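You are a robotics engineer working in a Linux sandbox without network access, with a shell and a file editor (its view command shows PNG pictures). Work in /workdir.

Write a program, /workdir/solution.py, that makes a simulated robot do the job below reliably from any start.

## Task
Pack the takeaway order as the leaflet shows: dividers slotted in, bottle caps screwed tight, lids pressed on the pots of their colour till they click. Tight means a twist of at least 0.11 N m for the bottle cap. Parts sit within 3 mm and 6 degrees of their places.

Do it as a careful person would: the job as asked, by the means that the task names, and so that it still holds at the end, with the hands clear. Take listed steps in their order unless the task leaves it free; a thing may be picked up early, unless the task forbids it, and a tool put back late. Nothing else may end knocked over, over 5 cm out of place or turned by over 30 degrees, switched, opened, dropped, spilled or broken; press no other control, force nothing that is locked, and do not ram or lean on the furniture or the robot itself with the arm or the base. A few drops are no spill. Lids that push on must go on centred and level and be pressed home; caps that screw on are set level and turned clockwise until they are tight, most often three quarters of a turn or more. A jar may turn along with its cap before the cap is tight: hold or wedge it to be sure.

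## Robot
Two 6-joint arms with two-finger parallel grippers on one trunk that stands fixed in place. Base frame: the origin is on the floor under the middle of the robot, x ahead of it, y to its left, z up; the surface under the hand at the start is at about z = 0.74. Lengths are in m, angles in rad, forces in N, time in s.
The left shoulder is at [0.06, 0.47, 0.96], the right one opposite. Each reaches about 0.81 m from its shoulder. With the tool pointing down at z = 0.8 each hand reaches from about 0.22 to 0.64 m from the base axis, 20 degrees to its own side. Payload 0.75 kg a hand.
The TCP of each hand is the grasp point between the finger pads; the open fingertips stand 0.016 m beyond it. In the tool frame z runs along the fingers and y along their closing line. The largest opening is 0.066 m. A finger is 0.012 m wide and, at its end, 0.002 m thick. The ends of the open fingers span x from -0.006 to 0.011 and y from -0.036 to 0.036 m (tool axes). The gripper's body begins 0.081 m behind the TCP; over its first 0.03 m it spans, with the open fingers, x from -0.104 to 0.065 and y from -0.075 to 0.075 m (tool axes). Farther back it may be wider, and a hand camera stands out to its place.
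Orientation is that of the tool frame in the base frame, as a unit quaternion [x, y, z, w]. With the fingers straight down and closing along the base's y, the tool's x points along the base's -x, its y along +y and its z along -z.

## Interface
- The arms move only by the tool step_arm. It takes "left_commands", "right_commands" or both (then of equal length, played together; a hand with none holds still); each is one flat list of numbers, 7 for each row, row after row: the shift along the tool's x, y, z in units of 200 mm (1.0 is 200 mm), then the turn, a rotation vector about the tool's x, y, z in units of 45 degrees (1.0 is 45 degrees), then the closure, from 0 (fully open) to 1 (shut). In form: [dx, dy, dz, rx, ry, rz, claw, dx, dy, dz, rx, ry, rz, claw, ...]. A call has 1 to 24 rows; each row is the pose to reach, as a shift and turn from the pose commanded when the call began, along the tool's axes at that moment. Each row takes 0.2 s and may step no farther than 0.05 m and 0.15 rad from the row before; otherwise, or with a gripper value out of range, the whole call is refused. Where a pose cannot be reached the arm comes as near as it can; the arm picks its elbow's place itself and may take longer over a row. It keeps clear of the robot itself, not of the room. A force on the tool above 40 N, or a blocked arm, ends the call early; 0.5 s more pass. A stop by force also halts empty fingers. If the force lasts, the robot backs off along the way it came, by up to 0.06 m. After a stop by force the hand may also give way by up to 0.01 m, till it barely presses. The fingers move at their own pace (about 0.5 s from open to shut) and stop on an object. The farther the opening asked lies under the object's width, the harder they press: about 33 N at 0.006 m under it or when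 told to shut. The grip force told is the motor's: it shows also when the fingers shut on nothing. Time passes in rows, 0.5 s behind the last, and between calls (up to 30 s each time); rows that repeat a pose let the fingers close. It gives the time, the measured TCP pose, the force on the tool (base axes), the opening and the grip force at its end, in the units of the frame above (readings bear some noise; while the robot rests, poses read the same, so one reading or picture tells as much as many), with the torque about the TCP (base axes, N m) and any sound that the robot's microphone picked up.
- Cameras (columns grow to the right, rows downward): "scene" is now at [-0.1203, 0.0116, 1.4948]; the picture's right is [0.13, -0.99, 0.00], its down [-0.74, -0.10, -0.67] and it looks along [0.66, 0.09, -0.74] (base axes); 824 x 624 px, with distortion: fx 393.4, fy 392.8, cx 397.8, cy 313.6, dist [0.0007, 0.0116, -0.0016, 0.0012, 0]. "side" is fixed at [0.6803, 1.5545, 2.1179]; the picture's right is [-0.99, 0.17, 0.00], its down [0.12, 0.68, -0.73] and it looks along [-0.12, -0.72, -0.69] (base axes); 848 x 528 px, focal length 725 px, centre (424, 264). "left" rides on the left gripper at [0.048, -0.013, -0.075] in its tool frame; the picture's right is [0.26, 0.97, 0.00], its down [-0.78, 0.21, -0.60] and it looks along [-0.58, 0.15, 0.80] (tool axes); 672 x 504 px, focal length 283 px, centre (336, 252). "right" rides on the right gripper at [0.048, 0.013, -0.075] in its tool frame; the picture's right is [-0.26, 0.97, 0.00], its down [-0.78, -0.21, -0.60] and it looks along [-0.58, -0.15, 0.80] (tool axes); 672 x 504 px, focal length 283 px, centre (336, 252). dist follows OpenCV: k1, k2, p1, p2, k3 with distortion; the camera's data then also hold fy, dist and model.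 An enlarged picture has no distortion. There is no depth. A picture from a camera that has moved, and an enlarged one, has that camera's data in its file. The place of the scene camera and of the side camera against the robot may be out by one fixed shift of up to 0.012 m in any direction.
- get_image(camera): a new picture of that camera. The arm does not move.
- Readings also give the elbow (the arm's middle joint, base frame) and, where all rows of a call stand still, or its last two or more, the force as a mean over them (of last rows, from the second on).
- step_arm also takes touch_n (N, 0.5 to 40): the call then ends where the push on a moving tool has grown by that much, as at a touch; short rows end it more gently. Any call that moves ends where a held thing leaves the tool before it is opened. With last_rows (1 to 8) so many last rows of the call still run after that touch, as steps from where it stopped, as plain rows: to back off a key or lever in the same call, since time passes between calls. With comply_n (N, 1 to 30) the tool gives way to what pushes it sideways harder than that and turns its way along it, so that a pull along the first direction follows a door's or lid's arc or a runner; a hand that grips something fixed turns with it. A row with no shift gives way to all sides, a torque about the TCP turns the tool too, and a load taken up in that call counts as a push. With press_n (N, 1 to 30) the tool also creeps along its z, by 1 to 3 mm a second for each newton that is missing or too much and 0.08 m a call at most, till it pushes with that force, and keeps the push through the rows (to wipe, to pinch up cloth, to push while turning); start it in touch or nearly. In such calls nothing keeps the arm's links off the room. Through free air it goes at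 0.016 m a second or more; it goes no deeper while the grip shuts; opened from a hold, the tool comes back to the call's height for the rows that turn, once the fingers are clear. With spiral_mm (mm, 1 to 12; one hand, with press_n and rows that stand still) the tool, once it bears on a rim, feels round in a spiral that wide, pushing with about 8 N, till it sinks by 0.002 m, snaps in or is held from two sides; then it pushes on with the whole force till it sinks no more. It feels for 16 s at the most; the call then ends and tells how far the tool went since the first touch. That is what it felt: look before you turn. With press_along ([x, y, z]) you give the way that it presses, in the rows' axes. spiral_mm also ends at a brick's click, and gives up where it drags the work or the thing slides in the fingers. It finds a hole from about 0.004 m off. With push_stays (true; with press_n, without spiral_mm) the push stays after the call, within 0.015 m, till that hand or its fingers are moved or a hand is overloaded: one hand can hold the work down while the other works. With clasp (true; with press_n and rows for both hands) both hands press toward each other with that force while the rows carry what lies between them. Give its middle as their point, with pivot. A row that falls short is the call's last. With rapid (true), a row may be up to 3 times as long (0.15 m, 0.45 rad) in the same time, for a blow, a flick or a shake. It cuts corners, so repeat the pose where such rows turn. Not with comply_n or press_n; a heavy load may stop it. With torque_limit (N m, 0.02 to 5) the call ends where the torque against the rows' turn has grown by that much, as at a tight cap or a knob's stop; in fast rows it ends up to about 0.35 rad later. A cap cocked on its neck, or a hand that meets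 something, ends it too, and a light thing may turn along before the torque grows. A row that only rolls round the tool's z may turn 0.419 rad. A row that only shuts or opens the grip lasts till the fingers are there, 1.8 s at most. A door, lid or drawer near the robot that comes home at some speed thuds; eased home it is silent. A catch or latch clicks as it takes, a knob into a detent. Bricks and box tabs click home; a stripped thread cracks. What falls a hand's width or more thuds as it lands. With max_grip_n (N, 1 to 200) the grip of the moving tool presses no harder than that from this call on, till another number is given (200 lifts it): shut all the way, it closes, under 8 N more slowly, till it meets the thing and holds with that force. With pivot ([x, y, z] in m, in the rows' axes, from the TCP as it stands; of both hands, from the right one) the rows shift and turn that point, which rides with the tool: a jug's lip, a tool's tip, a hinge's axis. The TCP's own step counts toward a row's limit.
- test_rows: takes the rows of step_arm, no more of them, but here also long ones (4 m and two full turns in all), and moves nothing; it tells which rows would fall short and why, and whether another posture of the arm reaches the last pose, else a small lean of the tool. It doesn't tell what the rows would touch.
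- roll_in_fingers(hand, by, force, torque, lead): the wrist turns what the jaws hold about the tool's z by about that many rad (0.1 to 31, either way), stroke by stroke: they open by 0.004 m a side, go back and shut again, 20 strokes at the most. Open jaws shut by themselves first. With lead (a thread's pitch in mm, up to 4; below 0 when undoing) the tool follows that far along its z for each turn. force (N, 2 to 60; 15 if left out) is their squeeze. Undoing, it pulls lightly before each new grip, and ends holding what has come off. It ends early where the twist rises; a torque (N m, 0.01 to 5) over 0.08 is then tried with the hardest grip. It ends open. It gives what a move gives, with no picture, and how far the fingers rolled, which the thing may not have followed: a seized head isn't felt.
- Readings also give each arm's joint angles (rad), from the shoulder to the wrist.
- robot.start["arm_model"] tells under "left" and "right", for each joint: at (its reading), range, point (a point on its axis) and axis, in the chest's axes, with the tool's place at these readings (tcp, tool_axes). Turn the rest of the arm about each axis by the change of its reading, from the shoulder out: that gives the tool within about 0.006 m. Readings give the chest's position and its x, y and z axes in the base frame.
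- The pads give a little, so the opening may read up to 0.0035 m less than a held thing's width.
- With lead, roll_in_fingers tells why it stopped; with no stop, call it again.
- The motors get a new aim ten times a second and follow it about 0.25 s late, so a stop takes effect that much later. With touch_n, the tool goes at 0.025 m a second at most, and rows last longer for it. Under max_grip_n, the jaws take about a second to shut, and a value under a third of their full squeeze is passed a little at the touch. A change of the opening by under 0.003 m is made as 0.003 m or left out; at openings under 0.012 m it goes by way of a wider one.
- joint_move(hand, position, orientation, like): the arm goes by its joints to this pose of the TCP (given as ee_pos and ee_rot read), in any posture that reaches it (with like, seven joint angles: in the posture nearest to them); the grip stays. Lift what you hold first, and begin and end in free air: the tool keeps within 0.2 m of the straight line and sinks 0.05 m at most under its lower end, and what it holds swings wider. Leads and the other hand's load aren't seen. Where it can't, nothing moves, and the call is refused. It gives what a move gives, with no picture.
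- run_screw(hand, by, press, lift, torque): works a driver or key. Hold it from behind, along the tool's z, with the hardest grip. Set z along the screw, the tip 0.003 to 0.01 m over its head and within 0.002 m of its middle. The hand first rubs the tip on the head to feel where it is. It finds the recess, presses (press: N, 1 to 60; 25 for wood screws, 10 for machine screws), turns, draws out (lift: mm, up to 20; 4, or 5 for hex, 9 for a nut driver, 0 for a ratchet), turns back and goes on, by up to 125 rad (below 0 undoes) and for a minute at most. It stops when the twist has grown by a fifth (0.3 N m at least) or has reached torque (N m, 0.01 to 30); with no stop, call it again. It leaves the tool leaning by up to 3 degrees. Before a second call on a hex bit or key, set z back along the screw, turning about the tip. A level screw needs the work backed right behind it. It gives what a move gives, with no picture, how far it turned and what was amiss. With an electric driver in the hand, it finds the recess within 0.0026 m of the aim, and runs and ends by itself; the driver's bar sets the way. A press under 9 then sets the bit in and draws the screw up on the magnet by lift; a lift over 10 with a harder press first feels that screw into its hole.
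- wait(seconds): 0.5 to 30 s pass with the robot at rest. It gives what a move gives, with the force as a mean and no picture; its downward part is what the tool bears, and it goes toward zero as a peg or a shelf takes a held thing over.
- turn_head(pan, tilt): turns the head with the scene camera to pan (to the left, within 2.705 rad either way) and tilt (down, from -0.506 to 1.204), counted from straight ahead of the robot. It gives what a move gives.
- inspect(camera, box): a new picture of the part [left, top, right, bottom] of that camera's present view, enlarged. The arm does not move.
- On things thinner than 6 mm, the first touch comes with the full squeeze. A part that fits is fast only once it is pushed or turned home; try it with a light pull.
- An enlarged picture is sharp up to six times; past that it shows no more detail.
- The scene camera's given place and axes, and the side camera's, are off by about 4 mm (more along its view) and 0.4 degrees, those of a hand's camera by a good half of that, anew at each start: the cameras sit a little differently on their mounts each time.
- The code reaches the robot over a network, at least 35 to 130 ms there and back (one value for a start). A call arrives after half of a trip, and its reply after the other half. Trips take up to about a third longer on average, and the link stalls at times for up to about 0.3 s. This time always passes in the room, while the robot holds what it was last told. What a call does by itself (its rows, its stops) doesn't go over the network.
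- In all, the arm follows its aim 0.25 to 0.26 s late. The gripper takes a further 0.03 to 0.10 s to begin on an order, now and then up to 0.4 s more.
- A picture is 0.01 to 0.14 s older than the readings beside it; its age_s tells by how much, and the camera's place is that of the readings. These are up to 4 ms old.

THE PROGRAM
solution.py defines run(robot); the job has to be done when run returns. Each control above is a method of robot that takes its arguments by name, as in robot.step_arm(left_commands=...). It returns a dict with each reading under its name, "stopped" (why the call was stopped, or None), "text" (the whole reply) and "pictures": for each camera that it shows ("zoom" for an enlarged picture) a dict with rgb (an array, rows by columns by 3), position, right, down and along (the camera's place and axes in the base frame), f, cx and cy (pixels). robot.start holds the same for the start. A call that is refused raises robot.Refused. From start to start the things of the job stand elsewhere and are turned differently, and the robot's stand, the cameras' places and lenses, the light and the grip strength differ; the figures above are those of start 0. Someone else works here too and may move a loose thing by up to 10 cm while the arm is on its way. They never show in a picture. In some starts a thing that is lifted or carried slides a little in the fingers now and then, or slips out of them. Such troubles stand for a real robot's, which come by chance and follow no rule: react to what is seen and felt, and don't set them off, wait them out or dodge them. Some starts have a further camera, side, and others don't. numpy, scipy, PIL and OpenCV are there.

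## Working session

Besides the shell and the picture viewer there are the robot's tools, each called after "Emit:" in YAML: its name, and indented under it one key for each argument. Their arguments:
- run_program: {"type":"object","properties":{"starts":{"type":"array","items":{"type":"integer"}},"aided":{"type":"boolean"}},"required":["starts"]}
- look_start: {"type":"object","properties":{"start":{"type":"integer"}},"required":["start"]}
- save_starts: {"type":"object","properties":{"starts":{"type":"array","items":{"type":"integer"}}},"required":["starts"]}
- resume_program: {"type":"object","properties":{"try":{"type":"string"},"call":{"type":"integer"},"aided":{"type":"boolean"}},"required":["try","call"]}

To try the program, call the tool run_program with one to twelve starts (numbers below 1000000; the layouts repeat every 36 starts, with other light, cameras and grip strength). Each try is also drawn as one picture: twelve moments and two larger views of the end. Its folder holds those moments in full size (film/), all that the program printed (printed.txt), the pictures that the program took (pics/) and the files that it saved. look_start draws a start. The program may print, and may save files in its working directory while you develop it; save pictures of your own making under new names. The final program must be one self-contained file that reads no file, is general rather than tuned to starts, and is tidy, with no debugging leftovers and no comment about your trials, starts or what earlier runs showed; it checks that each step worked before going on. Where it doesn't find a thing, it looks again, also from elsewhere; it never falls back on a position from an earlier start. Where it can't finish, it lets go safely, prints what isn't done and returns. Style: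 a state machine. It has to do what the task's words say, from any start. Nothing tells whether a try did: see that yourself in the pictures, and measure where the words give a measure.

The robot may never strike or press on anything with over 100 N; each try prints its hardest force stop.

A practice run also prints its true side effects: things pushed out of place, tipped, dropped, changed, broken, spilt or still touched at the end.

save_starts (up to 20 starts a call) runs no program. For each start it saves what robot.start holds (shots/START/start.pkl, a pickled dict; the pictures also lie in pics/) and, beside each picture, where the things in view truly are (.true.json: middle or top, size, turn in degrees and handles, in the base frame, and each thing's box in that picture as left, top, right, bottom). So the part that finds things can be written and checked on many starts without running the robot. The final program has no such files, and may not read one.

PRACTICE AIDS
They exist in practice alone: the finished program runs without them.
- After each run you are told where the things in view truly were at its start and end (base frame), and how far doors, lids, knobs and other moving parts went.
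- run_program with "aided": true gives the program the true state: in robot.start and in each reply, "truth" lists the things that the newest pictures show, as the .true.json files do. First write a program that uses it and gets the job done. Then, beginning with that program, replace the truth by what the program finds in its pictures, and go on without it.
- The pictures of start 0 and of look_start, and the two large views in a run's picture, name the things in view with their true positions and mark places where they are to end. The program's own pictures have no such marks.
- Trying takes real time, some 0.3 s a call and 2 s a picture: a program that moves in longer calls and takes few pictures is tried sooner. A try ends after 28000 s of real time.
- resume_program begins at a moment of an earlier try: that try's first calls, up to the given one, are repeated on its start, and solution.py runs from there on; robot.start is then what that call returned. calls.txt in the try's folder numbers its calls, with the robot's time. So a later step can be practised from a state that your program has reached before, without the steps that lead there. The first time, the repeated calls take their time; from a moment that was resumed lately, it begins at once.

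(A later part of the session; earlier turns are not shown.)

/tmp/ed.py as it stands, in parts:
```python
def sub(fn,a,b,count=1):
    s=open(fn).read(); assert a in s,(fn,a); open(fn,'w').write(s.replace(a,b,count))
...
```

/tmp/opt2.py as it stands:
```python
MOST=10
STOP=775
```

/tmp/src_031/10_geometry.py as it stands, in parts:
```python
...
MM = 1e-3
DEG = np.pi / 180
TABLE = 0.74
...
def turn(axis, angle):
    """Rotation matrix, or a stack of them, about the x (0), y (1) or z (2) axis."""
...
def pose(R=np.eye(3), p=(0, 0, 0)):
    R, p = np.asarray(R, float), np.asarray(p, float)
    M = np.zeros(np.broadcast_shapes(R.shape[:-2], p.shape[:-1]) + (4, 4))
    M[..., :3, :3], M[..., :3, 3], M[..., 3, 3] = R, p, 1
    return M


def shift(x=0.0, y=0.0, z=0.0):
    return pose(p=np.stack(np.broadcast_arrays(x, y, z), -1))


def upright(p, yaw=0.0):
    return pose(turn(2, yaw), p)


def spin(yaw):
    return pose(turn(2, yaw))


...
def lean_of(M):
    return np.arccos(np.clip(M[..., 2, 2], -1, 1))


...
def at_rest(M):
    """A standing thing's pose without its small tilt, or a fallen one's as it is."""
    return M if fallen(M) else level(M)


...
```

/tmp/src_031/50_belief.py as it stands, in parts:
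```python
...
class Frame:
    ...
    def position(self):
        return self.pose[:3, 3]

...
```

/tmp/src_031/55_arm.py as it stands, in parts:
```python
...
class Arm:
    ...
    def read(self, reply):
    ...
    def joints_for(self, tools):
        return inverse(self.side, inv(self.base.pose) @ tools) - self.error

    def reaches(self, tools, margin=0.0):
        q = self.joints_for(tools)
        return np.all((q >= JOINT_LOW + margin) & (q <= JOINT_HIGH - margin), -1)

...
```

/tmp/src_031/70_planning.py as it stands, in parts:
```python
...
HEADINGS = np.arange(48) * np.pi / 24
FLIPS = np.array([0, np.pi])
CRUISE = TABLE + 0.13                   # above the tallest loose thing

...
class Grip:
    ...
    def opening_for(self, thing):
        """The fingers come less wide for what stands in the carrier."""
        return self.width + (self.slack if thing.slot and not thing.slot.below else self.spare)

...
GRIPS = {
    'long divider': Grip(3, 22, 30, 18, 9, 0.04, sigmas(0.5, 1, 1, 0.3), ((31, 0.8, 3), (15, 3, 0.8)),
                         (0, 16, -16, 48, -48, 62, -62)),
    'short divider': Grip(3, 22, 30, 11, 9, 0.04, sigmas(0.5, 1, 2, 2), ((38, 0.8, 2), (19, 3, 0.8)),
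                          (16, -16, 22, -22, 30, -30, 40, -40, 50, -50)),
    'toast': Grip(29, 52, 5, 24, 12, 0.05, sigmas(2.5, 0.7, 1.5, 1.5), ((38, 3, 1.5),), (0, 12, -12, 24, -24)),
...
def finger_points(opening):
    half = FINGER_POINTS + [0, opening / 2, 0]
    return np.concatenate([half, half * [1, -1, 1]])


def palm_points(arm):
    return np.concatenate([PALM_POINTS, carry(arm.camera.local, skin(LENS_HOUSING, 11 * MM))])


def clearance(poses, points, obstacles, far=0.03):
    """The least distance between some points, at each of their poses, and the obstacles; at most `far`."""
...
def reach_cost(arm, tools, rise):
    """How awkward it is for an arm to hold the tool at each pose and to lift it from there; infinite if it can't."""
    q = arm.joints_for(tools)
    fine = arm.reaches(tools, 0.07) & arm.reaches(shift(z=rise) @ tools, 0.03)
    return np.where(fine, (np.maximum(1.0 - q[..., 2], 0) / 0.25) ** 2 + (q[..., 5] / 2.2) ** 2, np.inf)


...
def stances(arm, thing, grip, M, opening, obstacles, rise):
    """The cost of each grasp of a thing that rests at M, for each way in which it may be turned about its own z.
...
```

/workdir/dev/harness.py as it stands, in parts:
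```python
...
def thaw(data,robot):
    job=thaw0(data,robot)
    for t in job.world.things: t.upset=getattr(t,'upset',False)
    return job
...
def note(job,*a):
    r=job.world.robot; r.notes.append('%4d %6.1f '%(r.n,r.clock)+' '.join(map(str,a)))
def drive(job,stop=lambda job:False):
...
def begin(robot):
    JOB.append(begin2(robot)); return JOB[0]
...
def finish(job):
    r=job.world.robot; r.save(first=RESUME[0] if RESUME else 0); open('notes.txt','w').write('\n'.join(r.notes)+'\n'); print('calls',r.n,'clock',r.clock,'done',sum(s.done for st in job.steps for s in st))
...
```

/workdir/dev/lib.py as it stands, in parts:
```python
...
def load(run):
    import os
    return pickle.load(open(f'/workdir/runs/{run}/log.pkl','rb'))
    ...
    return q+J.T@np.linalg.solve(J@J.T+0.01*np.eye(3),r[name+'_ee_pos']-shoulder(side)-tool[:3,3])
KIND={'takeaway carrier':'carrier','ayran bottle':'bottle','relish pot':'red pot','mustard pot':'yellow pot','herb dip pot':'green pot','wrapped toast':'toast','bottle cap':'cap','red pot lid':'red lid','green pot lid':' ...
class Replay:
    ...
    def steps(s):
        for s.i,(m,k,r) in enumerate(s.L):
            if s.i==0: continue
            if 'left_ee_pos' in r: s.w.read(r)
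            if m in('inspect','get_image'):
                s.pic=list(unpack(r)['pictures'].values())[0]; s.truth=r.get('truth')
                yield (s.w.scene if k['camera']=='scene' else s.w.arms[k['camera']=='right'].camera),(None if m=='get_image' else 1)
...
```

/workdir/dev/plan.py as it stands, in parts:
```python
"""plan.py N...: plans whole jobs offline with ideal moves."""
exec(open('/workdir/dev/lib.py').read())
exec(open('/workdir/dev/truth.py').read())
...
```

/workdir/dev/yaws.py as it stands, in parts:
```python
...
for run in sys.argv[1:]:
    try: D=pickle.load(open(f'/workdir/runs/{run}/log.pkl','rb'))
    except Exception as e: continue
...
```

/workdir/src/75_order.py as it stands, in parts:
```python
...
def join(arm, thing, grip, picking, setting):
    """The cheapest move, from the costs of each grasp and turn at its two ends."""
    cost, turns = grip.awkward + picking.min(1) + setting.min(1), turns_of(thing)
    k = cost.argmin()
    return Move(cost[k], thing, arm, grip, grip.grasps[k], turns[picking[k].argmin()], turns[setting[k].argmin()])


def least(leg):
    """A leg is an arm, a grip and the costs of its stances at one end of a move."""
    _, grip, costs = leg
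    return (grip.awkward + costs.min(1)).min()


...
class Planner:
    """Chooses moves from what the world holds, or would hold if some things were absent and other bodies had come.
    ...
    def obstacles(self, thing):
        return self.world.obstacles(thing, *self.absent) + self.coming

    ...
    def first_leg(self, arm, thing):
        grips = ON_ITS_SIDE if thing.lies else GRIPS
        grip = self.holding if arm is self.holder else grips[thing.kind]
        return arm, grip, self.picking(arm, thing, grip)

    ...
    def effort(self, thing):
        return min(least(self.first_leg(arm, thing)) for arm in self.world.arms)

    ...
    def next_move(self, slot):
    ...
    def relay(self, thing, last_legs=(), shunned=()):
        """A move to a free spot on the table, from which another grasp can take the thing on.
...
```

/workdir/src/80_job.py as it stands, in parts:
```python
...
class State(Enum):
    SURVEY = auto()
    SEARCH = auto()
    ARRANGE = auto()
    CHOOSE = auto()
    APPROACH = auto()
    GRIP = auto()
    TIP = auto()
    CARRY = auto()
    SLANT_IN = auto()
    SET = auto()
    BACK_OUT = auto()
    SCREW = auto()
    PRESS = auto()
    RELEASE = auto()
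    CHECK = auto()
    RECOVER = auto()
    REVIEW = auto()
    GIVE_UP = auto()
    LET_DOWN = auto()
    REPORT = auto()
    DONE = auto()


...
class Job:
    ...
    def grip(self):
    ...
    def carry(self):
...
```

```bash
cd /workdir; export OMP_NUM_THREADS=1 OPENBLAS_NUM_THREADS=1; cat > /tmp/t.py <<'E'
exec(open('/workdir/dev/lib.py').read())
D=load('032_start116'); job=thaw([m for m in D['marks'] if m[0]==773 and m[1]=='CHOOSE'][0][2],None); w=job.world
p=[t for t in w.things if t.kind=='yellow pot'][0]; print(p.position,p.known,[a.base.position for a in w.arms])
P=Planner(w); print(P.effort(p))
for s in job.steps[5]:
    m=P.next_move(s); print(s.kind,m.cost,m.arm and m.arm.name, m.grasp is not None and lean_of(m.grasp@pose(turn(0,np.pi)))/DEG)
arm=w.arms[1]
for L in (50,57,64,70,75,80,85,90):
  for sh in (1,0.8):
    g=replace(GRIPS['yellow pot'],leans=(L,),shares=(sh,)); c=stances(arm,p,g,at_rest(p.pose),g.opening_for(p),P.obstacles(p),g.rise); 
    T=at_rest(p.pose)@spin(HEADINGS)@g.grasps[0]; print(L,sh,c.min(),arm.reaches(T,0.0).sum(),reach_cost(arm,T,0.035).min())
E
python3 /tmp/t.py; sed -n 100,186p src/70_planning.py; cat src/40_kinematics.py
```

```text
[ 0.8458 -0.3862  0.7401] True [array([0.0651, 0.4727, 0.9601]), array([ 0.0574, -0.47  ,  0.9602])]
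inf
red pot 10.018805985581857 right 0.0
yellow pot inf left 0.0
green pot 2.6355364949795734 left 21.999999999999996
50 1 inf 0 inf
50 0.8 inf 0 inf
57 1 inf 0 inf
57 0.8 inf 0 inf
64 1 inf 0 inf
64 0.8 inf 0 inf
70 1 inf 0 inf
70 0.8 inf 0 inf
75 1 inf 0 inf
75 0.8 inf 0 inf
80 1 inf 0 inf
80 0.8 inf 0 inf
85 1 inf 0 inf
85 0.8 inf 0 inf
90 1 inf 0 inf
90 0.8 inf 0 inf
    cost = reach_cost(arm, tools, rise)
    fine = np.isfinite(cost)
    if fine.any():
        poses, palm, fingers = tools[fine], palm_points(arm), finger_points(opening)
        upper = np.concatenate([palm, fingers[fingers[:, 2] < -0.03]])
        room = np.min([clearance(poses, fingers, obstacles, 0.012),
                       clearance(poses, palm, obstacles + [target], 0.016) - 4 * MM,
                       carry(poses, upper)[..., 2].min(1) - TABLE - 4 * MM], 0)
        cost[fine] += np.where(room > 1 * MM, (np.maximum(9 * MM - room, 0) / (2.5 * MM)) ** 2, np.inf)
    return cost


def stances(arm, thing, grip, M, opening, obstacles, rise):
    """The cost of each grasp of a thing that rests at M, for each way in which it may be turned about its own z.

    The fingers come straight down, so a turn that would put one of them under a fallen thing is ruled out.
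    """
    tools = M @ spin(turns_of(thing))[None] @ grip.grasps[:, None]
    cost, even = np.full(tools.shape[:2], np.inf), np.abs(tools[..., 2, 1] - grip.grasps[:, None, 2, 1]) < 4 * DEG
    cost[even] = stance_cost(arm, tools[even], opening * MM, obstacles, (thing.shape.body, M), rise)
    return cost


def turns_of(thing):
    return HEADINGS if thing.shape.round else FLIPS


def sweep(arm, a, b, count):
    """Poses from a to b, swung round the shoulder, that tip nothing which is upright at both ends."""
    centre, ends = arm.base.position, []
    for tool in (a, b):
        x, y, z = carry(tool, [0, 0, -HAND]) - centre
        bearing = np.arctan2(y, x)
        ends.append([bearing, np.hypot(x, y), z, bearing + wrap(heading_of(tool) - bearing)])
    t = np.linspace(0, 1, count)[:, None]
    bearing, radius, z, heading = ((1 - t) * ends[0] + t * ends[1]).T
    first, last = (turn(2, -end[3]) @ tool[:3, :3] for end, tool in zip(ends, (a, b)))
    tipping = Rotation.from_matrix(first.T @ last).as_rotvec()
    R = turn(2, heading) @ first @ Rotation.from_rotvec(t * tipping).as_matrix()
    wrist = centre + np.c_[radius * np.cos(bearing), radius * np.sin(bearing), z]
    return pose(R, wrist + HAND * R[..., 2])


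def within_reach(arm, tools):
    """The poses, drawn level towards the shoulder as far as the arm's length asks, and unbent as the wrist asks."""
    wrists = carry(tools, [0, 0, -HAND]) - arm.base.position
    share = np.sqrt(np.maximum(REACH ** 2 - wrists[:, 2] ** 2, 0)) / norm(wrists[:, :2], axis=1)
    tools = pose(p=wrists * [1, 1, 0] * np.minimum(share - 1, 0)[:, None]) @ tools
    joints, most = arm.joints_for(tools), JOINT_HIGH[4] - 0.01
    for k in np.flatnonzero((joints[:, 4] > most) & (joints[:, 4] < most + 0.3)):
        tools[k] = arm.pose_at(np.r_[joints[k, :4], most, joints[k, 5]])
    return tools


def find_path(arm, goal, load, obstacles):
    """A way across everything, from above the tool to above a goal. None if there is none."""
    start = arm.pose
    points = np.concatenate([finger_points(arm.opening)[::2], palm_points(arm), load])
    count = 3 + int(max(norm((goal - start)[:3, 3]) / 0.015, np.abs(arm.joints_for(goal) - arm.reading).max() / 0.06))
    across = sweep(arm, start, goal, count)
    inwards = arm.base.position - across[:, :3, 3]
    inwards = inwards * [1, 1, 0] / norm(inwards[:, :2], axis=1)[:, None]
    along = np.linspace(0, 1, count)
    hump = np.clip(4 * np.minimum(along, 1 - along), 0, 1)
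    away = np.min([norm((across - end)[:, :2, 3], axis=1) for end in (start, goal)], 0) > 0.07
    for margin, retreat in itertools.product((0.025, 0.015, 0.008, 0.004), (0.0, 0.04, 0.09, 0.16)):
        base = pose(p=retreat * hump[:, None] * inwards) @ across
        heights, floor = base[:, 2, 3], np.where(away, CRUISE, TABLE + margin)
        heights = heights + np.maximum(floor - carry(base, points)[..., 2].min(1), 0)
        for _ in range(30):
            path = within_reach(arm, shift(z=arch(heights) - base[:, 2, 3]) @ base)
            low = (clearance(path, points, obstacles) < margin) | (arm.joints_for(path)[:, 4] < JOINT_LOW[4] + 0.03)
            if not low.any():
                break
            heights = np.where(low, path[:, 2, 3] + 0.01, heights)
        if not low.any() and arm.reaches(path).all():
            return path
    return None


def arch(heights):
    """The lowest curve above the heights that never sags, held level for a little longer round each peak."""
    padded = np.pad(heights, 1, 'edge')
    heights = np.max([padded[:-2], padded[1:-1], padded[2:]], 0)
    i, j, k = np.meshgrid(*[np.arange(len(heights))] * 3, indexing='ij', sparse=True)
    chords = heights[i] + (heights[j] - heights[i]) * (k - i) / np.maximum(j - i, 1)
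    return np.where((i <= k) & (k <= j), chords, -np.inf).max((0, 1))


# -------------------------------------------------------------------------------------------------- kinematics

SIDES = {'left': 1, 'right': -1}
UPPER_ARM = np.array([0.06, 0.0, 0.3])
FOREARM = 0.3
HAND = 0.2
REACH = 0.592           # of the wrist's centre from the shoulder
OPENING = 66 * MM
JOINT_LOW = np.array([-3.0, -1.75, 0.56, -2.9, 0.25, -2.9])
JOINT_HIGH = np.array([3.0, 1.17, 2.9, 2.9, 2.1, 2.9])
WRIST_TO_TOOL = np.array([[0, 0, 1], [0, 1, 0], [-1, 0, 0.0]])
CAMERA_MOUNTS = {'left': [0.0479, -0.0126, -0.0755, -0.5432, -0.4187, 1.2648],
                 'right': [0.0479, 0.0128, -0.0757, -0.4477, -0.5833, 1.7590]}

# One finger, from its tip's inner face outwards, and the rest of the hand, in the tool's frame.
FINGERTIP = np.array([[-1.4, 0, 16], [8.6, 0, 16], [8.6, 1.6, 16], [-1.4, 1.6, 16], [-22.1, 5.6, -42],
                      [15.6, 5.3, -42], [20.1, 27.4, -42], [-23.5, 27.4, -42]]) * MM
KNUCKLE = np.concatenate([FINGERTIP[4:], box((-28, 31), (6.5, 29), (-52, -59)), box((-24, 24), (7, 30), (-82, -83))])
PALM = (box((-30, 28), (-76, 76), (-81, -104)), box((-42, 42), (-20, 20), (-92, -106)),
        box((-26, 26), (-26, 26), (-104, -215)), box((-116, -58), (-23, 23), (-84, -142)),
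        box((-60, -20), (-14, 14), (-108, -142)))
FINGER_SHAPES = {s: Shape(Body(FINGERTIP * [1, s, 1]), 'dark', ((FINGERTIP * [1, s, 1], ((-30, 20, DARK),)),))
                 for s in (1, -1)}
FINGER_BODIES = {s: Body(FINGERTIP * [1, s, 1], KNUCKLE * [1, s, 1]) for s in (1, -1)}
LENS_HOUSING = box((-11, 11), (-11, 11), (-25, -3))
FOREARM_BODY = Body(box((-30, 200), (-22, 22), (-22, 22)), box((200, 320), (-34, 34), (-30, 30)))
PLATFORM = Body(box((-300, 177), (-625, 625), (740, 835)),
                *[rings([(70, 830), (70, 990)], 12) + [0.06, 0.47 * s, 0] for s in (1, -1)])
UPPER_ARM_BODY = Body(box((-25, 25), (-30, 30), (-30, 300)), box((-25, 90), (-40, 40), (240, 330)))


def shoulder(side):
    return np.array([0.06, 0.47 * side, 0.96])


def link_poses(side, q):
    """Poses of upper arm, forearm and tool, and the joints' axes and points on them, from the shoulder."""
    R1 = turn(2, -side * q[0]) @ turn(1, q[1])
    R2 = R1 @ turn(1, q[2] - np.pi / 2)
    R3 = R2 @ turn(0, -side * q[3])
    R5 = R3 @ turn(1, q[4]) @ turn(0, -side * q[5])
    p0, elbow = np.zeros(3), R1 @ UPPER_ARM
    wrist = elbow + FOREARM * R2[:, 0]
    axes = np.array([[0, 0, -side], R1[:, 1], R1[:, 1], -side * R2[:, 0], R3[:, 1], -side * R5[:, 0]])
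    tool = pose(R5 @ WRIST_TO_TOOL, wrist + HAND * R5[:, 0])
    return pose(R1, p0), pose(R3, elbow), tool, axes, np.array([p0, p0, elbow, wrist, wrist, wrist])


def forward(side, q):
    return link_poses(side, q)[2]


def inverse(side, tools):
    """Joint angles, elbow up and wrist bent down, for a tool pose or a stack of them."""
    w = tools[..., :3, 3] - HAND * tools[..., :3, 2]
    upper, kink = norm(UPPER_ARM), np.arctan2(UPPER_ARM[0], UPPER_ARM[2])
    bend = np.arccos(np.clip(((w ** 2).sum(-1) - upper ** 2 - FOREARM ** 2) / (2 * upper * FOREARM), -1, 1))
    heading = np.arctan2(w[..., 1], w[..., 0])
    q1 = (np.arctan2(np.hypot(w[..., 0], w[..., 1]), w[..., 2]) - kink
          - np.arctan2(FOREARM * np.sin(bend), upper + FOREARM * np.cos(bend)))
    forearm = turn(2, heading) @ turn(1, q1 + bend + kink - np.pi / 2)
    M = np.swapaxes(forearm, -1, -2) @ tools[..., :3, :3] @ WRIST_TO_TOOL.T
    return np.stack([-side * heading, q1, bend + kink, -side * np.arctan2(M[..., 1, 0], -M[..., 2, 0]),
                     np.arccos(np.clip(M[..., 0, 0], -1, 1)), -side * np.arctan2(M[..., 0, 1], M[..., 0, 2])], -1)


def pointing(heading, lean):
    """A tool that points down, leaning towards the heading, and closes along a level line."""
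    return turn(2, heading) @ turn(1, -np.asarray(lean)) @ np.diag([-1.0, 1.0, -1.0])


def heading_of(tool):
    return np.arctan2(-tool[..., 0, 1], tool[..., 1, 1])
```

```bash
cd /workdir; export OMP_NUM_THREADS=1 OPENBLAS_NUM_THREADS=1; head -20 dev/jumps.py | cut -c1-220; ls dev; ls shots | tr '\n' ' '; grep -l "is not where it was" runs/0[23]*/printed.txt | wc -l; ls -d runs/0[23]* | wc -l; grep -h "approach: .* is not where it was" runs/0[23]*/printed.txt | sort | uniq -c
```

```text
"""jumps.py RUN... : repeats the logged looks; lists accepted jumps and what they do to the error against the truth."""
exec(open('/workdir/dev/lib.py').read())
for run in [a for a in sys.argv[1:] if a[0]!='-']:
  D=load(run); t0=time.time(); c=0
  for l in D['looks']:
    n=l[0]; job,cam,around,pic,tr=relook(run,n,D); w=job.world; c+=1; log=[]
    before={t:(t.pose.copy(),t.local.copy(),t.known) for t in w.things}; orig=Frame.loosen
    def spy(s,sig):
        if 0<sig[0]<.04: log.append((s,sig[0]))
        orig(s,sig)
    Frame.loosen=spy; w.look(cam,around); Frame.loosen=orig
    out=[]
    for t,sig in log:
        own=[x for x in tr or [] if KIND.get(x['name'],x['name'])==t.kind]
        err=lambda M:min([norm(carry(M,[0,0,t.shape.size[2]/2])-x['centre'])/MM for x in own],default=-1)
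        d=to_twist(inv(before[t][1])@t.local)/np.repeat([MM,DEG],3)
        if sig>6*MM or not t.carried_by or '-a' in sys.argv: out.append('%s%s %.0f %s %d/%d err %.1f>%.1f'%(t.kind,'*'*bool(t.carried_by),sig/MM,d.round().astype(int),t.fit.matched,t.fit.expected,err(before[t][0]),err(t.
    out+=['LOST '+t.kind for t in w.things if before[t][2] and not t.found]
    if out: print(run[-7:],n,cam.name[0],job.state.name,'; '.join(out),flush=True)
  print(run,'%.2f s a look'%((time.time()-t0)/c))
base.py
build.sh
calls.py
fitcmp.py
fits.py
harness.py
joints.py
jumps.py
kin0.py
lib.py
losses.py
mksurveys.py
mont.py
plan.py
rec.py
refind.py
relook.py
resume.py
shots.py
show.py
slides.py
stats.py
strokes.py
surveys.py
synth.py
tight.py
track.py
truth.py
twist.py
vis0.py
x_cal.py
x_cap.py
x_lid.py
x_prof.py
x_run.py
x_sink.py
x_step.py
x_survey.py
yaws.py
0 1 10 11 12 13 14 15 16 17 2 3 4 5 6 7 72 73 74 75 76 77 78 79 8 80 81 82 83 84 85 86 87 88 89 9 28
67
      6 approach: the bottle is not where it was
      3 approach: the cap is not where it was
      1 approach: the green lid is not where it was
      7 approach: the green pot is not where it was
      1 approach: the red lid is not where it was
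      8 approach: the red pot is not where it was
      3 approach: the short divider is not where it was
      4 approach: the toast is not where it was
      2 approach: the yellow lid is not where it was
      5 approach: the yellow pot is not where it was
```

```bash
cd /workdir; export OMP_NUM_THREADS=1 OPENBLAS_NUM_THREADS=1; cat > dev/moved.py <<'E'
"""moved.py RUN...: things that someone moved (truth jumps while the hand is on its way)."""
import sys,pickle,numpy as np
S=np.array([[.06,.47,.96],[.06,-.47,.96]]); far=lambda c:np.linalg.norm(S-c,axis=1).min()
for run in sys.argv[1:]:
    try: D=pickle.load(open(f'/workdir/runs/{run}/log.pkl','rb'))
    except Exception as e: continue
    if 'truth' not in D['log'][0][2] and D['first']==0: continue
    notes=D.get('notes',[])
    for j,l in enumerate(notes):
        if 'TROUBLE' in l and j+1<len(notes) and 'APPROACH' in notes[j+1]:
            n=int(l.split()[0])-D['first']; kind=' '.join(notes[j+1].split()[3:5]).replace(' fit','')
            def grab(idx):
                T={}
                for i in idx:
                    if 0<=i<len(D['log']):
                        for t in D['log'][i][2].get('truth') or []: T[t['name'],tuple(t['centre'])]=t
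                return T
            before=grab(range(0,n-4)); after=grab(range(n-1,n+14))
            for (name,c),t in after.items():
                if c[2]>0.81: continue
                old=[np.array(k[1]) for k in before if k[0]==name and k not in after and abs(k[1][2]-c[2])<.003]
                if old and min(np.linalg.norm(np.array(k[1])-c) for k in before if k[0]==name)>0.012:
                    o=min(old,key=lambda o:np.linalg.norm(o-c)); d=np.array(c)-o
                    if np.linalg.norm(d)<.12: print(run,n,kind,'|',name,o[:2],'->',c[:2],'by %.0f dir %.0f far %.3f -> %.3f'%(np.linalg.norm(d)*1e3,np.degrees(np.arctan2(d[1],d[0])),far(o),far(np.array(c))))
E
python3 dev/moved.py $(ls runs | grep -E "^0[123]") | cut -c1-170; python3 - <<'E'
import json,glob,numpy as np
S=np.array([[.06,.47,.96],[.06,-.47,.96]])
for s in range(18):
    T={}
    for f in glob.glob(f'/workdir/shots/{s}/pics/*.true.json')+glob.glob(f'/workdir/shots/{s}/*.true.json'):
        d=json.load(open(f)); d=d if isinstance(d,list) else d.get('things',d)
        for t in d: T[t['name'],tuple(t['centre'])]=t
    r=sorted([(round(np.linalg.norm(S-np.array(c),axis=1).min(),3),n[:12]) for n,c in T],reverse=True)[:4]; print(s,r)
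E
```

```text
021_start1 694 yellow pot | mustard pot [ 0.674 -0.354] -> (0.723, -0.338) by 52 dir 18 far 0.654 -> 0.703
021_start13 643 green pot | herb dip pot [ 0.523 -0.258] -> (0.56, -0.28) by 43 dir -31 far 0.545 -> 0.569
021_start13 643 green pot | herb dip pot [ 0.523 -0.258] -> (0.573, -0.288) by 58 dir -31 far 0.545 -> 0.578
021_start13 643 green pot | herb dip pot [ 0.523 -0.258] -> (0.596, -0.301) by 85 dir -30 far 0.545 -> 0.595
022_start10 234 cap | bottle cap [0.249 0.573] -> (0.238, 0.63) by 58 dir 101 far 0.303 -> 0.320
022_start11 548 cap | bottle cap [0.297 0.331] -> (0.24, 0.379) by 75 dir 140 far 0.348 -> 0.293
022_start11 548 cap | bottle cap [0.297 0.331] -> (0.234, 0.384) by 82 dir 140 far 0.348 -> 0.288
026_start37 788 red lid | red pot lid [ 0.548 -0.265] -> (0.604, -0.333) by 88 dir -51 far 0.571 -> 0.601
026_start40 893 green pot | herb dip pot [ 0.519 -0.258] -> (0.514, -0.332) by 74 dir -94 far 0.542 -> 0.513
026_start45 615 yellow pot | mustard pot [ 0.678 -0.203] -> (0.587, -0.16) by 101 dir 155 far 0.701 -> 0.641
026_start50 580 yellow pot | mustard pot [ 0.584 -0.183] -> (0.574, -0.085) by 99 dir 96 far 0.628 -> 0.671
027_start87 1151 green pot | herb dip pot [ 0.599 -0.303] -> (0.535, -0.324) by 67 dir -162 far 0.597 -> 0.533
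027_start88 769 red pot | relish pot [0.271 0.021] -> (0.337, 0.027) by 66 dir 5 far 0.533 -> 0.557
028_start123 947 red pot | relish pot [ 0.557 -0.402] -> (0.514, -0.444) by 60 dir -136 far 0.538 -> 0.494
028_start18 679 red pot | relish pot [ 0.516 -0.299] -> (0.448, -0.273) by 73 dir 159 far 0.524 -> 0.476
028_start19 705 yellow pot | mustard pot [ 0.487 -0.329] -> (0.542, -0.394) by 85 dir -50 far 0.490 -> 0.525
031_start116 741 green pot | herb dip pot [ 0.627 -0.196] -> (0.551, -0.23) by 83 dir -156 far 0.659 -> 0.580
031_start54 541 cap | bottle cap [0.363 0.578] -> (0.355, 0.635) by 58 dir 98 far 0.386 -> 0.400
032_start116 23 yellow pot | mustard pot [ 0.761 -0.364] -> (0.839, -0.394) by 84 dir -21 far 0.735 -> 0.806
0 [(np.float64(0.719), 'red pot lid'), (np.float64(0.688), 'herb dip pot'), (np.float64(0.607), 'ayran bottle'), (np.float64(0.587), 'takeaway car')]
1 [(np.float64(0.716), 'relish pot'), (np.float64(0.654), 'mustard pot'), (np.float64(0.653), 'ayran bottle'), (np.float64(0.647), 'ayran bottle')]
2 [(np.float64(0.665), 'mustard pot'), (np.float64(0.623), 'bottle cap'), (np.float64(0.59), 'relish pot'), (np.float64(0.558), 'herb dip pot')]
3 [(np.float64(0.655), 'takeaway car'), (np.float64(0.613), 'wrapped toas'), (np.float64(0.57), 'bottle cap'), (np.float64(0.566), 'mustard pot')]
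4 [(np.float64(0.685), 'ayran bottle'), (np.float64(0.676), 'mustard pot'), (np.float64(0.611), 'relish pot'), (np.float64(0.591), 'takeaway car')]
5 [(np.float64(0.688), 'mustard pot'), (np.float64(0.644), 'ayran bottle'), (np.float64(0.615), 'wrapped toas'), (np.float64(0.554), 'relish pot')]
6 [(np.float64(0.679), 'ayran bottle'), (np.float64(0.644), 'ayran bottle'), (np.float64(0.642), 'mustard pot'), (np.float64(0.629), 'takeaway car')]
7 [(np.float64(0.673), 'wrapped toas'), (np.float64(0.646), 'herb dip pot'), (np.float64(0.627), 'ayran bottle'), (np.float64(0.61), 'takeaway car')]
8 [(np.float64(0.748), 'wrapped toas'), (np.float64(0.735), 'mustard pot'), (np.float64(0.677), 'red pot lid'), (np.float64(0.659), 'herb dip pot')]
9 [(np.float64(0.714), 'herb dip pot'), (np.float64(0.701), 'mustard pot'), (np.float64(0.659), 'ayran bottle'), (np.float64(0.612), 'red pot lid')]
10 [(np.float64(0.682), 'relish pot'), (np.float64(0.641), 'bottle cap'), (np.float64(0.623), 'herb dip pot'), (np.float64(0.59), 'ayran bottle')]
11 [(np.float64(0.665), 'herb dip pot'), (np.float64(0.645), 'wrapped toas'), (np.float64(0.626), 'mustard pot'), (np.float64(0.619), 'ayran bottle')]
12 [(np.float64(0.685), 'mustard pot'), (np.float64(0.628), 'takeaway car'), (np.float64(0.584), 'red pot lid'), (np.float64(0.488), 'bottle cap')]
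13 [(np.float64(0.695), 'red pot lid'), (np.float64(0.629), 'mustard pot'), (np.float64(0.616), 'ayran bottle'), (np.float64(0.559), 'takeaway car')]
14 [(np.float64(0.691), 'relish pot'), (np.float64(0.643), 'herb dip pot'), (np.float64(0.628), 'mustard pot'), (np.float64(0.626), 'ayran bottle')]
15 [(np.float64(0.702), 'ayran bottle'), (np.float64(0.616), 'takeaway car'), (np.float64(0.597), 'herb dip pot'), (np.float64(0.595), 'mustard pot')]
16 [(np.float64(0.693), 'mustard pot'), (np.float64(0.616), 'herb dip pot'), (np.float64(0.59), 'ayran bottle'), (np.float64(0.583), 'takeaway car')]
17 [(np.float64(0.723), 'mustard pot'), (np.float64(0.693), 'ayran bottle'), (np.float64(0.689), 'herb dip pot'), (np.float64(0.688), 'wrapped toas')]
```

```bash
cd /workdir; export OMP_NUM_THREADS=1 OPENBLAS_NUM_THREADS=1; cat > /tmp/t.py <<'E'
exec(open('/workdir/dev/lib.py').read())
D=load('032_start116'); job=thaw([m for m in D['marks'] if m[0]==773 and m[1]=='CHOOSE'][0][2],None); w=job.world
st=pickle.load(open('/workdir/shots/8/start.pkl','rb')); am=st['arm_model']['right']; print([j['range'] for j in (am['joints'] if 'joints' in am else am.values()) if isinstance(j,dict)])
arm=w.arms[1]
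for kind in ('yellow pot','bottle','cap','red lid','toast'):
  p=[t for t in w.things if t.kind==kind][0]; G=GRIPS[kind]
  def most(f):
    lo,hi=0.6,0.85
    for _ in range(9):
        m=(lo+hi)/2; M=upright([arm.base.position[0]+m,arm.base.position[1],TABLE],0)
        lo,hi=(m,hi) if f(M) else (lo,m)
    return round(lo,3)
  print(kind,'now',most(lambda M:np.isfinite(stances(arm,p,G,M,G.width+G.spare,[],G.rise).min())),'cost<20',most(lambda M:(stances(arm,p,G,M,G.width+G.spare,[],G.rise)+G.awkward[:,None]).min()<24),
   [(L,most(lambda M:arm.reaches(M@replace(G,leans=(L,),offsets=(0,)).grasps,0.0).any())) for L in (43,47,50,53,55,57,60,64)])
E
python3 /tmp/t.py; grep -n "def reaches" -A8 src/55_arm.py; python3 - <<'E'
import pickle,glob,numpy as np
lo=[]
for f in glob.glob('/workdir/runs/0[01]*/log.pkl')[:60]:
    try: D=pickle.load(open(f,'rb'))
    except: continue
    L=D['log'] if isinstance(D,dict) else D
    try: q=np.array([r[2][s+'_joint angles'] for r in L for s in('left','right') if s+'_joint angles' in r[2]])
    except Exception as e: continue
    if len(q): lo.append((round(q[:,3].min(),2),round(np.abs(q[:,5]).min(),2),f.split('/')[3]))
print(sorted(lo)[:6])
E
```

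```text
[]
yellow pot now 0.731 cost<20 0.731 [(43, 0.732), (47, 0.74), (50, 0.745), (53, 0.6), (55, 0.6), (57, 0.6), (60, 0.6), (64, 0.6)]
bottle now 0.741 cost<20 0.741 [(43, 0.737), (47, 0.746), (50, 0.751), (53, 0.6), (55, 0.6), (57, 0.6), (60, 0.6), (64, 0.6)]
cap now 0.707 cost<20 0.707 [(43, 0.6), (47, 0.726), (50, 0.729), (53, 0.6), (55, 0.6), (57, 0.6), (60, 0.6), (64, 0.6)]
red lid now 0.705 cost<20 0.705 [(43, 0.6), (47, 0.725), (50, 0.729), (53, 0.6), (55, 0.6), (57, 0.6), (60, 0.6), (64, 0.6)]
toast now 0.761 cost<20 0.761 [(43, 0.735), (47, 0.744), (50, 0.749), (53, 0.6), (55, 0.6), (57, 0.6), (60, 0.6), (64, 0.6)]
108:    def reaches(self, tools, margin=0.0):
109-        q = self.joints_for(tools)
110-        return np.all((q >= JOINT_LOW + margin) & (q <= JOINT_HIGH - margin), -1)
111-
112-    def send(self, commands, **options):
113-        """Plays commanded poses, given as they would read, in one call."""
114-        start = inv(forward(self.side, self.reading + self.lag))
115-        rows = [np.r_[to_twist(start @ c) / np.repeat([0.2, np.pi / 4], 3), self.claw] for c in commands]
116-        reply = self.world.robot.step_arm(**{self.name + '_commands': np.ravel(rows).tolist()}, **options)
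[(np.float64(0.55), np.float64(1.0), '017_start6'), (np.float64(0.7), np.float64(0.51), '014_start9'), (np.float64(0.75), np.float64(0.43), '012_start6'), (np.float64(0.76), np.float64(1.01), '008_start1'), (np.float64(0.78), np.float64(1.01), '008_start2'), (np.float64(0.78), np.float64(1.01), '008_start4')]
```

```bash
cd /workdir; export OMP_NUM_THREADS=1 OPENBLAS_NUM_THREADS=1; python3 - <<'E'
import pickle
st=pickle.load(open('/workdir/shots/8/start.pkl','rb')); print(str(st['arm_model']['right'])[:1300])
E
sed -n 1,150p src/55_arm.py; cat dev/joints.py | head -20 | cut -c1-200
```

```text
{'at': [0.91543, 0.32638, 0.0, 1.20375, -0.00017, 1.62787, 0.91159], 'range': [[-3.05433, 3.05433], [-1.81514, 1.22173], [0.0, 0.0], [0.03491, 3.10669], [-3.05433, 3.05433], [-1.8326, 2.19911], [-3.05433, 3.05433]], 'point': [[0.06, -0.47, -0.0481], [0.06, -0.47, 0.0], [0.06, -0.47, 0.0], [0.153, -0.349, 0.2651], [0.2748, -0.1906, 0.2732], [0.3357, -0.1114, 0.2773], [0.3346, -0.1127, 0.1725]], 'axis': [[0.0, 0.0, 1.0], [-0.7929, 0.6094, 0.0], [0.0, 0.0, 0.0], [-0.7929, 0.6094, 0.0], [0.6089, 0.7922, 0.0406], [-0.7929, 0.6094, -0.0003], [-0.0098, -0.0132, -0.9999]], 'slides': [False, False, False, False, False, False, False], 'tcp': [0.3338, -0.114, 0.0775], 'tool_axes': [[-1.0, -0.0031, 0.009], [-0.0032, 0.9999, -0.0131], [-0.009, -0.0132, -0.9999]]}


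# --------------------------------------------------------------------------------------------------------- arm

JOINT_BIAS = np.array([0.7, 0.35, 0.5, 2.3, 2.0, 2.5]) * DEG
JOINT_DRIFT = np.array([0.07, 0.1, 0.12, 0.18, 0.18, 0.15]) * DEG
FRICTION = np.array([2.3, 14.0, 5.5, 3.4, 3.3, 2.5]) * 1e-3     # by how much each joint trails its command, rad
MOST_TRIM = np.array([4, 10, 12, 10, 12, 10]) * 1e-3            # that short moves may add to the commands, rad
STIFFNESS = np.array([200, 300, 250, 50, 50, 15.0])             # N m per rad


class Trouble(Exception):
    """A step didn't work out."""


def blend(a, b, t):
    """The pose at share t of the way from a to b, with the wrist's centre going straight."""
    R = a[:3, :3] @ Rotation.from_rotvec(t * to_twist(inv(a) @ b)[3:]).as_matrix()
    wrist = (1 - t) * carry(a, [0, 0, -HAND]) + t * carry(b, [0, 0, -HAND])
    return pose(R, wrist + HAND * R[:, 2])


def length_in_rows(a, b, stride, swing):
    x = to_twist(inv(a) @ b)
    return max(norm(x[:3]) / stride, norm(x[3:]) / swing)


def resample(path, stride, swing, ease=False):
    """Evenly timed poses along a path, without its first one."""
    run = np.r_[0, np.cumsum([length_in_rows(a, b, stride, swing) + 1e-6 for a, b in zip(path, path[1:])])]
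    if ease:
        t = np.linspace(0, 1, int(np.ceil(1.5 * run[-1])) + 2)[1:]
        marks = run[-1] * t * t * (3 - 2 * t)
    else:
        marks = np.concatenate([np.linspace(a, b, int(np.ceil(b - a)) + 1)[1:] for a, b in zip(run, run[1:])])
    legs = np.clip(np.searchsorted(run, marks - 1e-9) - 1, 0, len(path) - 2)
    return [blend(path[k], path[k + 1], (m - run[k]) / (run[k + 1] - run[k])) for k, m in zip(legs, marks)]


class Arm:
    """One arm: where it truly is, and moves that make up for the friction in its joints."""

    def __init__(self, world, name):
        self.world, self.name, self.side = world, name, SIDES[name]
        self.base = Frame(world.belief, pose(p=shoulder(self.side)), sigmas(6, 2, 0.12, 0.05))
        self.bias = JointError(world.belief, JOINT_BIAS)
        self.drift = JointError(world.belief, JOINT_DRIFT)
        mount = from_twist(np.array(CAMERA_MOUNTS[name]))
        self.camera = Camera(world.belief, name, mount, sigmas(3, 4, 0.3, 0.3), self)
        self.palm = Body(*PALM, carry(mount, LENS_HOUSING))
        self.reading = None
        self.lag = np.zeros(6)          # command minus reading
        self.trim = np.zeros(6)         # what short moves have added to the command since the last long one
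        self.claw = 0.0
        self.held = None

    def read(self, reply):
        q = np.delete(reply[self.name + '_joint angles'], 2)
        _, _, tool, axes, points = link_poses(self.side, q)
        J = np.cross(axes, tool[:3, 3] - points).T
        missing = reply[self.name + '_ee_pos'] - shoulder(self.side) - tool[:3, 3]
        q = q + J.T @ np.linalg.solve(J @ J.T + 0.01 * np.eye(3), missing)
        if self.reading is not None:
            way = norm((q - self.reading) * [1, 1, 1, 0.6, 0.6, 0.4])
            keep = np.exp(-way / 1.2) if way > 2e-3 else 1.0
            self.drift.value = self.drift.value * keep
            self.world.belief.loosen(self.drift, JOINT_DRIFT * np.sqrt(1 - keep ** 2), keep)
        if self.held:
            self.held.steady = False
        self.reading = q
        self.opening = reply[self.name + '_grip_width']
        self.force = np.array(reply[self.name + '_contact_force'])
        self.torque = np.array(reply[self.name + '_ft_torque'])

    @property
    def error(self):
        return self.bias.value + self.drift.value

    @property
    def pose(self):
        return self.pose_at(self.reading)

    @property
    def grips(self):
        """Whether the fingers still stand as far apart as the held thing is wide."""
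        return self.opening > max(0.6 * self.held.shape.size[1] - 4 * MM, 0.5 * MM)

    def pose_at(self, reading):
        return self.base.pose @ forward(self.side, reading + self.error)

    def sensitivity(self):
        _, _, _, axes, points = link_poses(self.side, self.reading + self.error)
        J = self.base.sensitivity()
        J[:, self.bias.span] = J[:, self.drift.span] = adjoint(self.base.pose) @ np.c_[np.cross(points, axes), axes].T
        return J

    def finger(self, s):
        return self.pose @ shift(y=s * self.opening / 2)

    def bodies(self):
        upper, forearm, tool = self.base.pose @ link_poses(self.side, self.reading + self.error)[:3]
        return [(FINGER_BODIES[1], self.finger(1)), (FINGER_BODIES[-1], self.finger(-1)), (self.palm, tool),
                (FOREARM_BODY, forearm), (UPPER_ARM_BODY, upper)]

    def joints_for(self, tools):
        return inverse(self.side, inv(self.base.pose) @ tools) - self.error

    def reaches(self, tools, margin=0.0):
        q = self.joints_for(tools)
        return np.all((q >= JOINT_LOW + margin) & (q <= JOINT_HIGH - margin), -1)

    def send(self, commands, **options):
        """Plays commanded poses, given as they would read, in one call."""
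        start = inv(forward(self.side, self.reading + self.lag))
        rows = [np.r_[to_twist(start @ c) / np.repeat([0.2, np.pi / 4], 3), self.claw] for c in commands]
        reply = self.world.robot.step_arm(**{self.name + '_commands': np.ravel(rows).tolist()}, **options)
        self.world.read(reply)
        return reply

    def follow(self, joints, **options):
        """Takes the joints through these readings. Each is led by as much as it trails in its direction.

        A stretched arm goes slowly, since its friction reads as a large force.
        """
        last, lag, commands = self.reading, self.lag, [forward(self.side, self.reading + self.lag)]
        marks = []
        for q in joints:
            way = np.sign(q - last) * (np.abs(q - last) > 6e-4)
            lag, last = np.where(way == 0, lag, way * FRICTION), np.where(way == 0, last, q)
            stride = np.interp(q[2], [0.62, 0.8], [0.015, 0.046])
            steps = resample([commands[-1], forward(self.side, last + lag)], stride, 0.14)
            commands += steps
            marks += [way] * len(steps)
        for k in range(0, len(marks), 24):
            before, part = self.reading, commands[k + 1:k + 25]
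            reply = self.send(part, **options)
            self.note_lag(part[-1], self.reading - before, marks[k:k + 24], reply['stopped'])
            if reply['stopped']:
                break
        return reply

    def note_lag(self, command, moved, ways, stopped):
        """A joint that has just turned trails by its friction. What else it lacks after a long move is sag.

        After a short one it may as well be chance or an obstacle, so only a little of it is made up for.
        """
        way = np.zeros(6)
        for step in ways:
            way = np.where(step == 0, way, step)
        lag, trust = wrap(inverse(self.side, command) - self.reading), np.abs(moved).max() / 0.15
exec(open('/workdir/dev/lib.py').read())
D=load(sys.argv[1]); a,b=int(sys.argv[2]),int(sys.argv[3]); name=sys.argv[4]; side=SIDES[name]; C=None
for n in range(a,b+1):
    m,k,r=D['log'][n-D['first']]
    if name+'_commands' not in k: continue
    q=qread(r,name); c=np.reshape(k[name+'_commands'],(-1,7))
    if C is None or len(c)>8: C=forward(side,q); qc=q; q0=q; print(n,'reset'); continue
    C=C@from_twist(c[-1,:6]*np.repeat([0.2,np.pi/4],3)); qn=inverse(side,C)
    f=lambda v:' '.join('%6.1f'%x for x in v*1000)
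    print(n,len(c),'dcmd',f(qn-qc),'| dq',f(q-q0),'| lag',f(qn-q)); qc=qn; q0=q
```

```bash
cd /workdir; export OMP_NUM_THREADS=1 OPENBLAS_NUM_THREADS=1; cat > /tmp/t.py <<'E'
exec(open('/workdir/dev/lib.py').read())
D=load('032_start116'); job=thaw([m for m in D['marks'] if m[0]==773 and m[1]=='CHOOSE'][0][2],None); w=job.world
arm=w.arms[1]; arm.bias.value*=0; arm.drift.value*=0
R=np.arange(0.68,0.83,0.002)
for kind in ('yellow pot','bottle','cap','red lid','toast'):
  p=[t for t in w.things if t.kind==kind][0]; G=GRIPS[kind]
  Ms=[upright([arm.base.position[0]+m,arm.base.position[1],TABLE],0) for m in R]
  def span(f):
    ok=[r for r,M in zip(R,Ms) if f(M)]; return '%.3f-%.3f'%(ok[0],ok[-1]) if ok else '-'
  print(kind,'now',span(lambda M:np.isfinite(stances(arm,p,G,M,G.width+G.spare,[],G.rise).min())))
  for L in (43,50,54,57,60,64,68,72):
    g=replace(G,leans=(L,),offsets=(0,)); T=np.array(Ms)@g.grasps[0]; q=arm.joints_for(T); k=np.flatnonzero(q[:,2]>0.58)[-1]
    low=carry(T[0],np.concatenate([palm_points(arm),finger_points(0.06)[finger_points(0.06)[:,2]<-0.03]]))[:,2].min()-TABLE
    print('   ',L,'stances',span(lambda M:np.isfinite(stances(arm,p,g,M,g.width+g.spare,[],g.rise).min())),'elbow limit at %.3f q4 %.2f q3 %.1f; palm %.0f'%(R[k],q[k,4],q[k,3],low/MM))
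E
python3 /tmp/t.py
```

```text
yellow pot now 0.680-0.730
    43 stances 0.680-0.720 elbow limit at 0.736 q4 0.58 q3 0.0; palm 67
    50 stances 0.680-0.730 elbow limit at 0.754 q4 0.43 q3 0.0; palm 55
    54 stances 0.680-0.728 elbow limit at 0.764 q4 0.36 q3 0.0; palm 48
    57 stances 0.680-0.720 elbow limit at 0.768 q4 0.27 q3 0.0; palm 41
    60 stances 0.680-0.720 elbow limit at 0.774 q4 0.21 q3 0.0; palm 35
    64 stances 0.680-0.728 elbow limit at 0.780 q4 0.12 q3 0.0; palm 27
    68 stances 0.680-0.726 elbow limit at 0.784 q4 0.03 q3 0.0; palm 18
    72 stances 0.680-0.728 elbow limit at 0.786 q4 0.07 q3 3.1; palm 10
bottle now 0.680-0.740
    43 stances 0.680-0.728 elbow limit at 0.738 q4 0.63 q3 0.0; palm 90
    50 stances 0.680-0.740 elbow limit at 0.756 q4 0.48 q3 0.0; palm 78
    54 stances 0.680-0.738 elbow limit at 0.764 q4 0.38 q3 0.0; palm 71
    57 stances 0.680-0.740 elbow limit at 0.770 q4 0.31 q3 0.0; palm 64
    60 stances 0.680-0.742 elbow limit at 0.776 q4 0.25 q3 0.0; palm 58
    64 stances 0.680-0.732 elbow limit at 0.782 q4 0.16 q3 0.0; palm 50
    68 stances 0.680-0.740 elbow limit at 0.786 q4 0.06 q3 0.0; palm 41
    72 stances 0.680-0.736 elbow limit at 0.790 q4 0.03 q3 3.1; palm 33
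cap now 0.680-0.704
    43 stances 0.680-0.704 elbow limit at 0.734 q4 0.52 q3 0.0; palm 31
    50 stances 0.680-0.698 elbow limit at 0.752 q4 0.38 q3 0.0; palm 19
    54 stances 0.680-0.698 elbow limit at 0.760 q4 0.29 q3 0.0; palm 12
    57 stances 0.680-0.698 elbow limit at 0.764 q4 0.22 q3 0.0; palm 5
    60 stances - elbow limit at 0.768 q4 0.14 q3 0.0; palm -1
    64 stances - elbow limit at 0.774 q4 0.06 q3 0.0; palm -9
    68 stances - elbow limit at 0.776 q4 0.04 q3 3.1; palm -18
    72 stances - elbow limit at 0.780 q4 0.12 q3 3.1; palm -26
red lid now 0.680-0.704
    43 stances 0.680-0.704 elbow limit at 0.734 q4 0.52 q3 0.0; palm 30
    50 stances 0.680-0.696 elbow limit at 0.752 q4 0.38 q3 0.0; palm 18
    54 stances 0.680-0.698 elbow limit at 0.758 q4 0.28 q3 0.0; palm 11
    57 stances - elbow limit at 0.764 q4 0.22 q3 0.0; palm 4
    60 stances - elbow limit at 0.768 q4 0.14 q3 0.0; palm -2
    64 stances - elbow limit at 0.774 q4 0.06 q3 0.0; palm -10
    68 stances - elbow limit at 0.776 q4 0.04 q3 3.1; palm -19
    72 stances - elbow limit at 0.778 q4 0.14 q3 3.1; palm -27
toast now 0.680-0.760
    43 stances 0.680-0.724 elbow limit at 0.738 q4 0.62 q3 0.0; palm 80
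    50 stances 0.734-0.736 elbow limit at 0.756 q4 0.47 q3 0.0; palm 68
    54 stances - elbow limit at 0.764 q4 0.37 q3 0.0; palm 61
    57 stances - elbow limit at 0.770 q4 0.30 q3 0.0; palm 54
    60 stances - elbow limit at 0.776 q4 0.24 q3 0.0; palm 48
    64 stances - elbow limit at 0.780 q4 0.13 q3 0.0; palm 40
    68 stances - elbow limit at 0.786 q4 0.05 q3 0.0; palm 31
    72 stances - elbow limit at 0.788 q4 0.05 q3 3.1; palm 23
```

```bash
cd /workdir; export OMP_NUM_THREADS=1 OPENBLAS_NUM_THREADS=1; grep -n "reaches(\|JOINT_HIGH" src/*.py | cut -c1-170; cat > /tmp/e.py <<'E'
exec(open('/tmp/ed.py').read())
sub('src/40_kinematics.py',"JOINT_HIGH = np.array([3.0, 1.17,","JOINT_HIGH = np.array([3.0, 1.21,")
sub('src/70_planning.py',"""    fine = arm.reaches(tools, 0.07) & arm.reaches(shift(z=rise) @ tools, 0.03)
    return np.where(fine, (np.maximum(1.0 - q[..., 2], 0) / 0.25) ** 2 + (q[..., 5] / 2.2) ** 2, np.inf)
""","""    fine = arm.reaches(tools, JOINT_SPARE) & arm.reaches(shift(z=rise) @ tools, 0.03)
    stretch = (np.maximum(q[..., 1] - 1.09, 0) / 0.018) ** 2 + (np.maximum(1.0 - q[..., 2], 0) / 0.25) ** 2
    return np.where(fine, stretch + (q[..., 5] / 2.2) ** 2, np.inf)
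""")
sub('src/70_planning.py',"""CRUISE = TABLE""","""JOINT_SPARE = np.array([7, 2.5, 7, 7, 7, 7]) * 0.01         # of their ranges, for corrections at a grasp
CRUISE = TABLE""")
E
python3 /tmp/e.py; python3 /tmp/t.py | grep now
cat > dev/x_far.py <<'E'
def run(robot):
    job=begin(robot); w=job.world
    drive(job,lambda j:j.state is State.CHOOSE)
    def do(move):
        job.move=move; job.state=State.APPROACH; drive(job,lambda j:j.state is State.CHOOSE)
    for kind,arm in FAR:
        arm=w.arms[arm]; P=Planner(w); thing=min([t for t in w.things if t.kind==kind and t.known],key=lambda t:least(P.first_leg(arm,t))); _,grip,pick=P.first_leg(arm,thing); best=None
        for r in np.arange(0.77,0.68,-0.003):
            for b in np.arange(0,40,5)*DEG*-arm.side:
                M=upright([*(arm.base.position[:2]+r*np.array([np.cos(b),np.sin(b)])),TABLE],0)
                if clearance(M[None],thing.shape.skin,P.obstacles(thing))[0]<0.03: continue
                m=replace(join(arm,thing,grip,pick,stances(arm,thing,grip,M,grip.width+grip.spare,P.obstacles(thing),grip.rise)),place=M)
                if np.isfinite(m.cost) and (best is None or m.cost<best.cost): best=m
            if best: break
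        note(job,'FAR',kind,r,best and best.cost)
        if not best: continue
        best.place=pose(p=-0.003*np.r_[(best.place[:2,3]-arm.base.position[:2])/r,0])@best.place
        do(best)
        if arm.held: break
        m=Planner(w).relay(thing); note(job,'BACK',kind,norm((thing.position-arm.base.position)[:2]),m.cost)
        if np.isfinite(m.cost): do(m)
        if arm.held: break
    finish(job)
E
echo "FAR=[('red pot',1),('red lid',1),('bottle',0),('cap',0)]" > /tmp/opt2.py; dev/build.sh dev/harness.py dev/x_far.py /tmp/opt2.py
```

```text
src/40_kinematics.py:12:JOINT_HIGH = np.array([3.0, 1.17, 2.9, 2.9, 2.1, 2.9])
src/55_arm.py:108:    def reaches(self, tools, margin=0.0):
src/55_arm.py:110:        return np.all((q >= JOINT_LOW + margin) & (q <= JOINT_HIGH - margin), -1)
src/70_planning.py:94:    fine = arm.reaches(tools, 0.07) & arm.reaches(shift(z=rise) @ tools, 0.03)
src/70_planning.py:148:    joints, most = arm.joints_for(tools), JOINT_HIGH[4] - 0.01
src/70_planning.py:175:        if not low.any() and arm.reaches(path).all():
src/80_job.py:87:        low, high = np.minimum(JOINT_LOW, arm.reading), np.maximum(JOINT_HIGH, arm.reading)
src/80_job.py:202:        return norm(slid[:3]) < 12 * MM and norm(slid[3:]) < 10 * DEG and move.arm.reaches(tools).all()
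src/80_job.py:468:            if arm.reaches(move.target @ path @ inv(thing.local), 0.02).all():
yellow pot now 0.680-0.748
bottle now 0.680-0.756
cap now 0.680-0.726
red lid now 0.680-0.724
toast now 0.680-0.774
2691 solution.py
```

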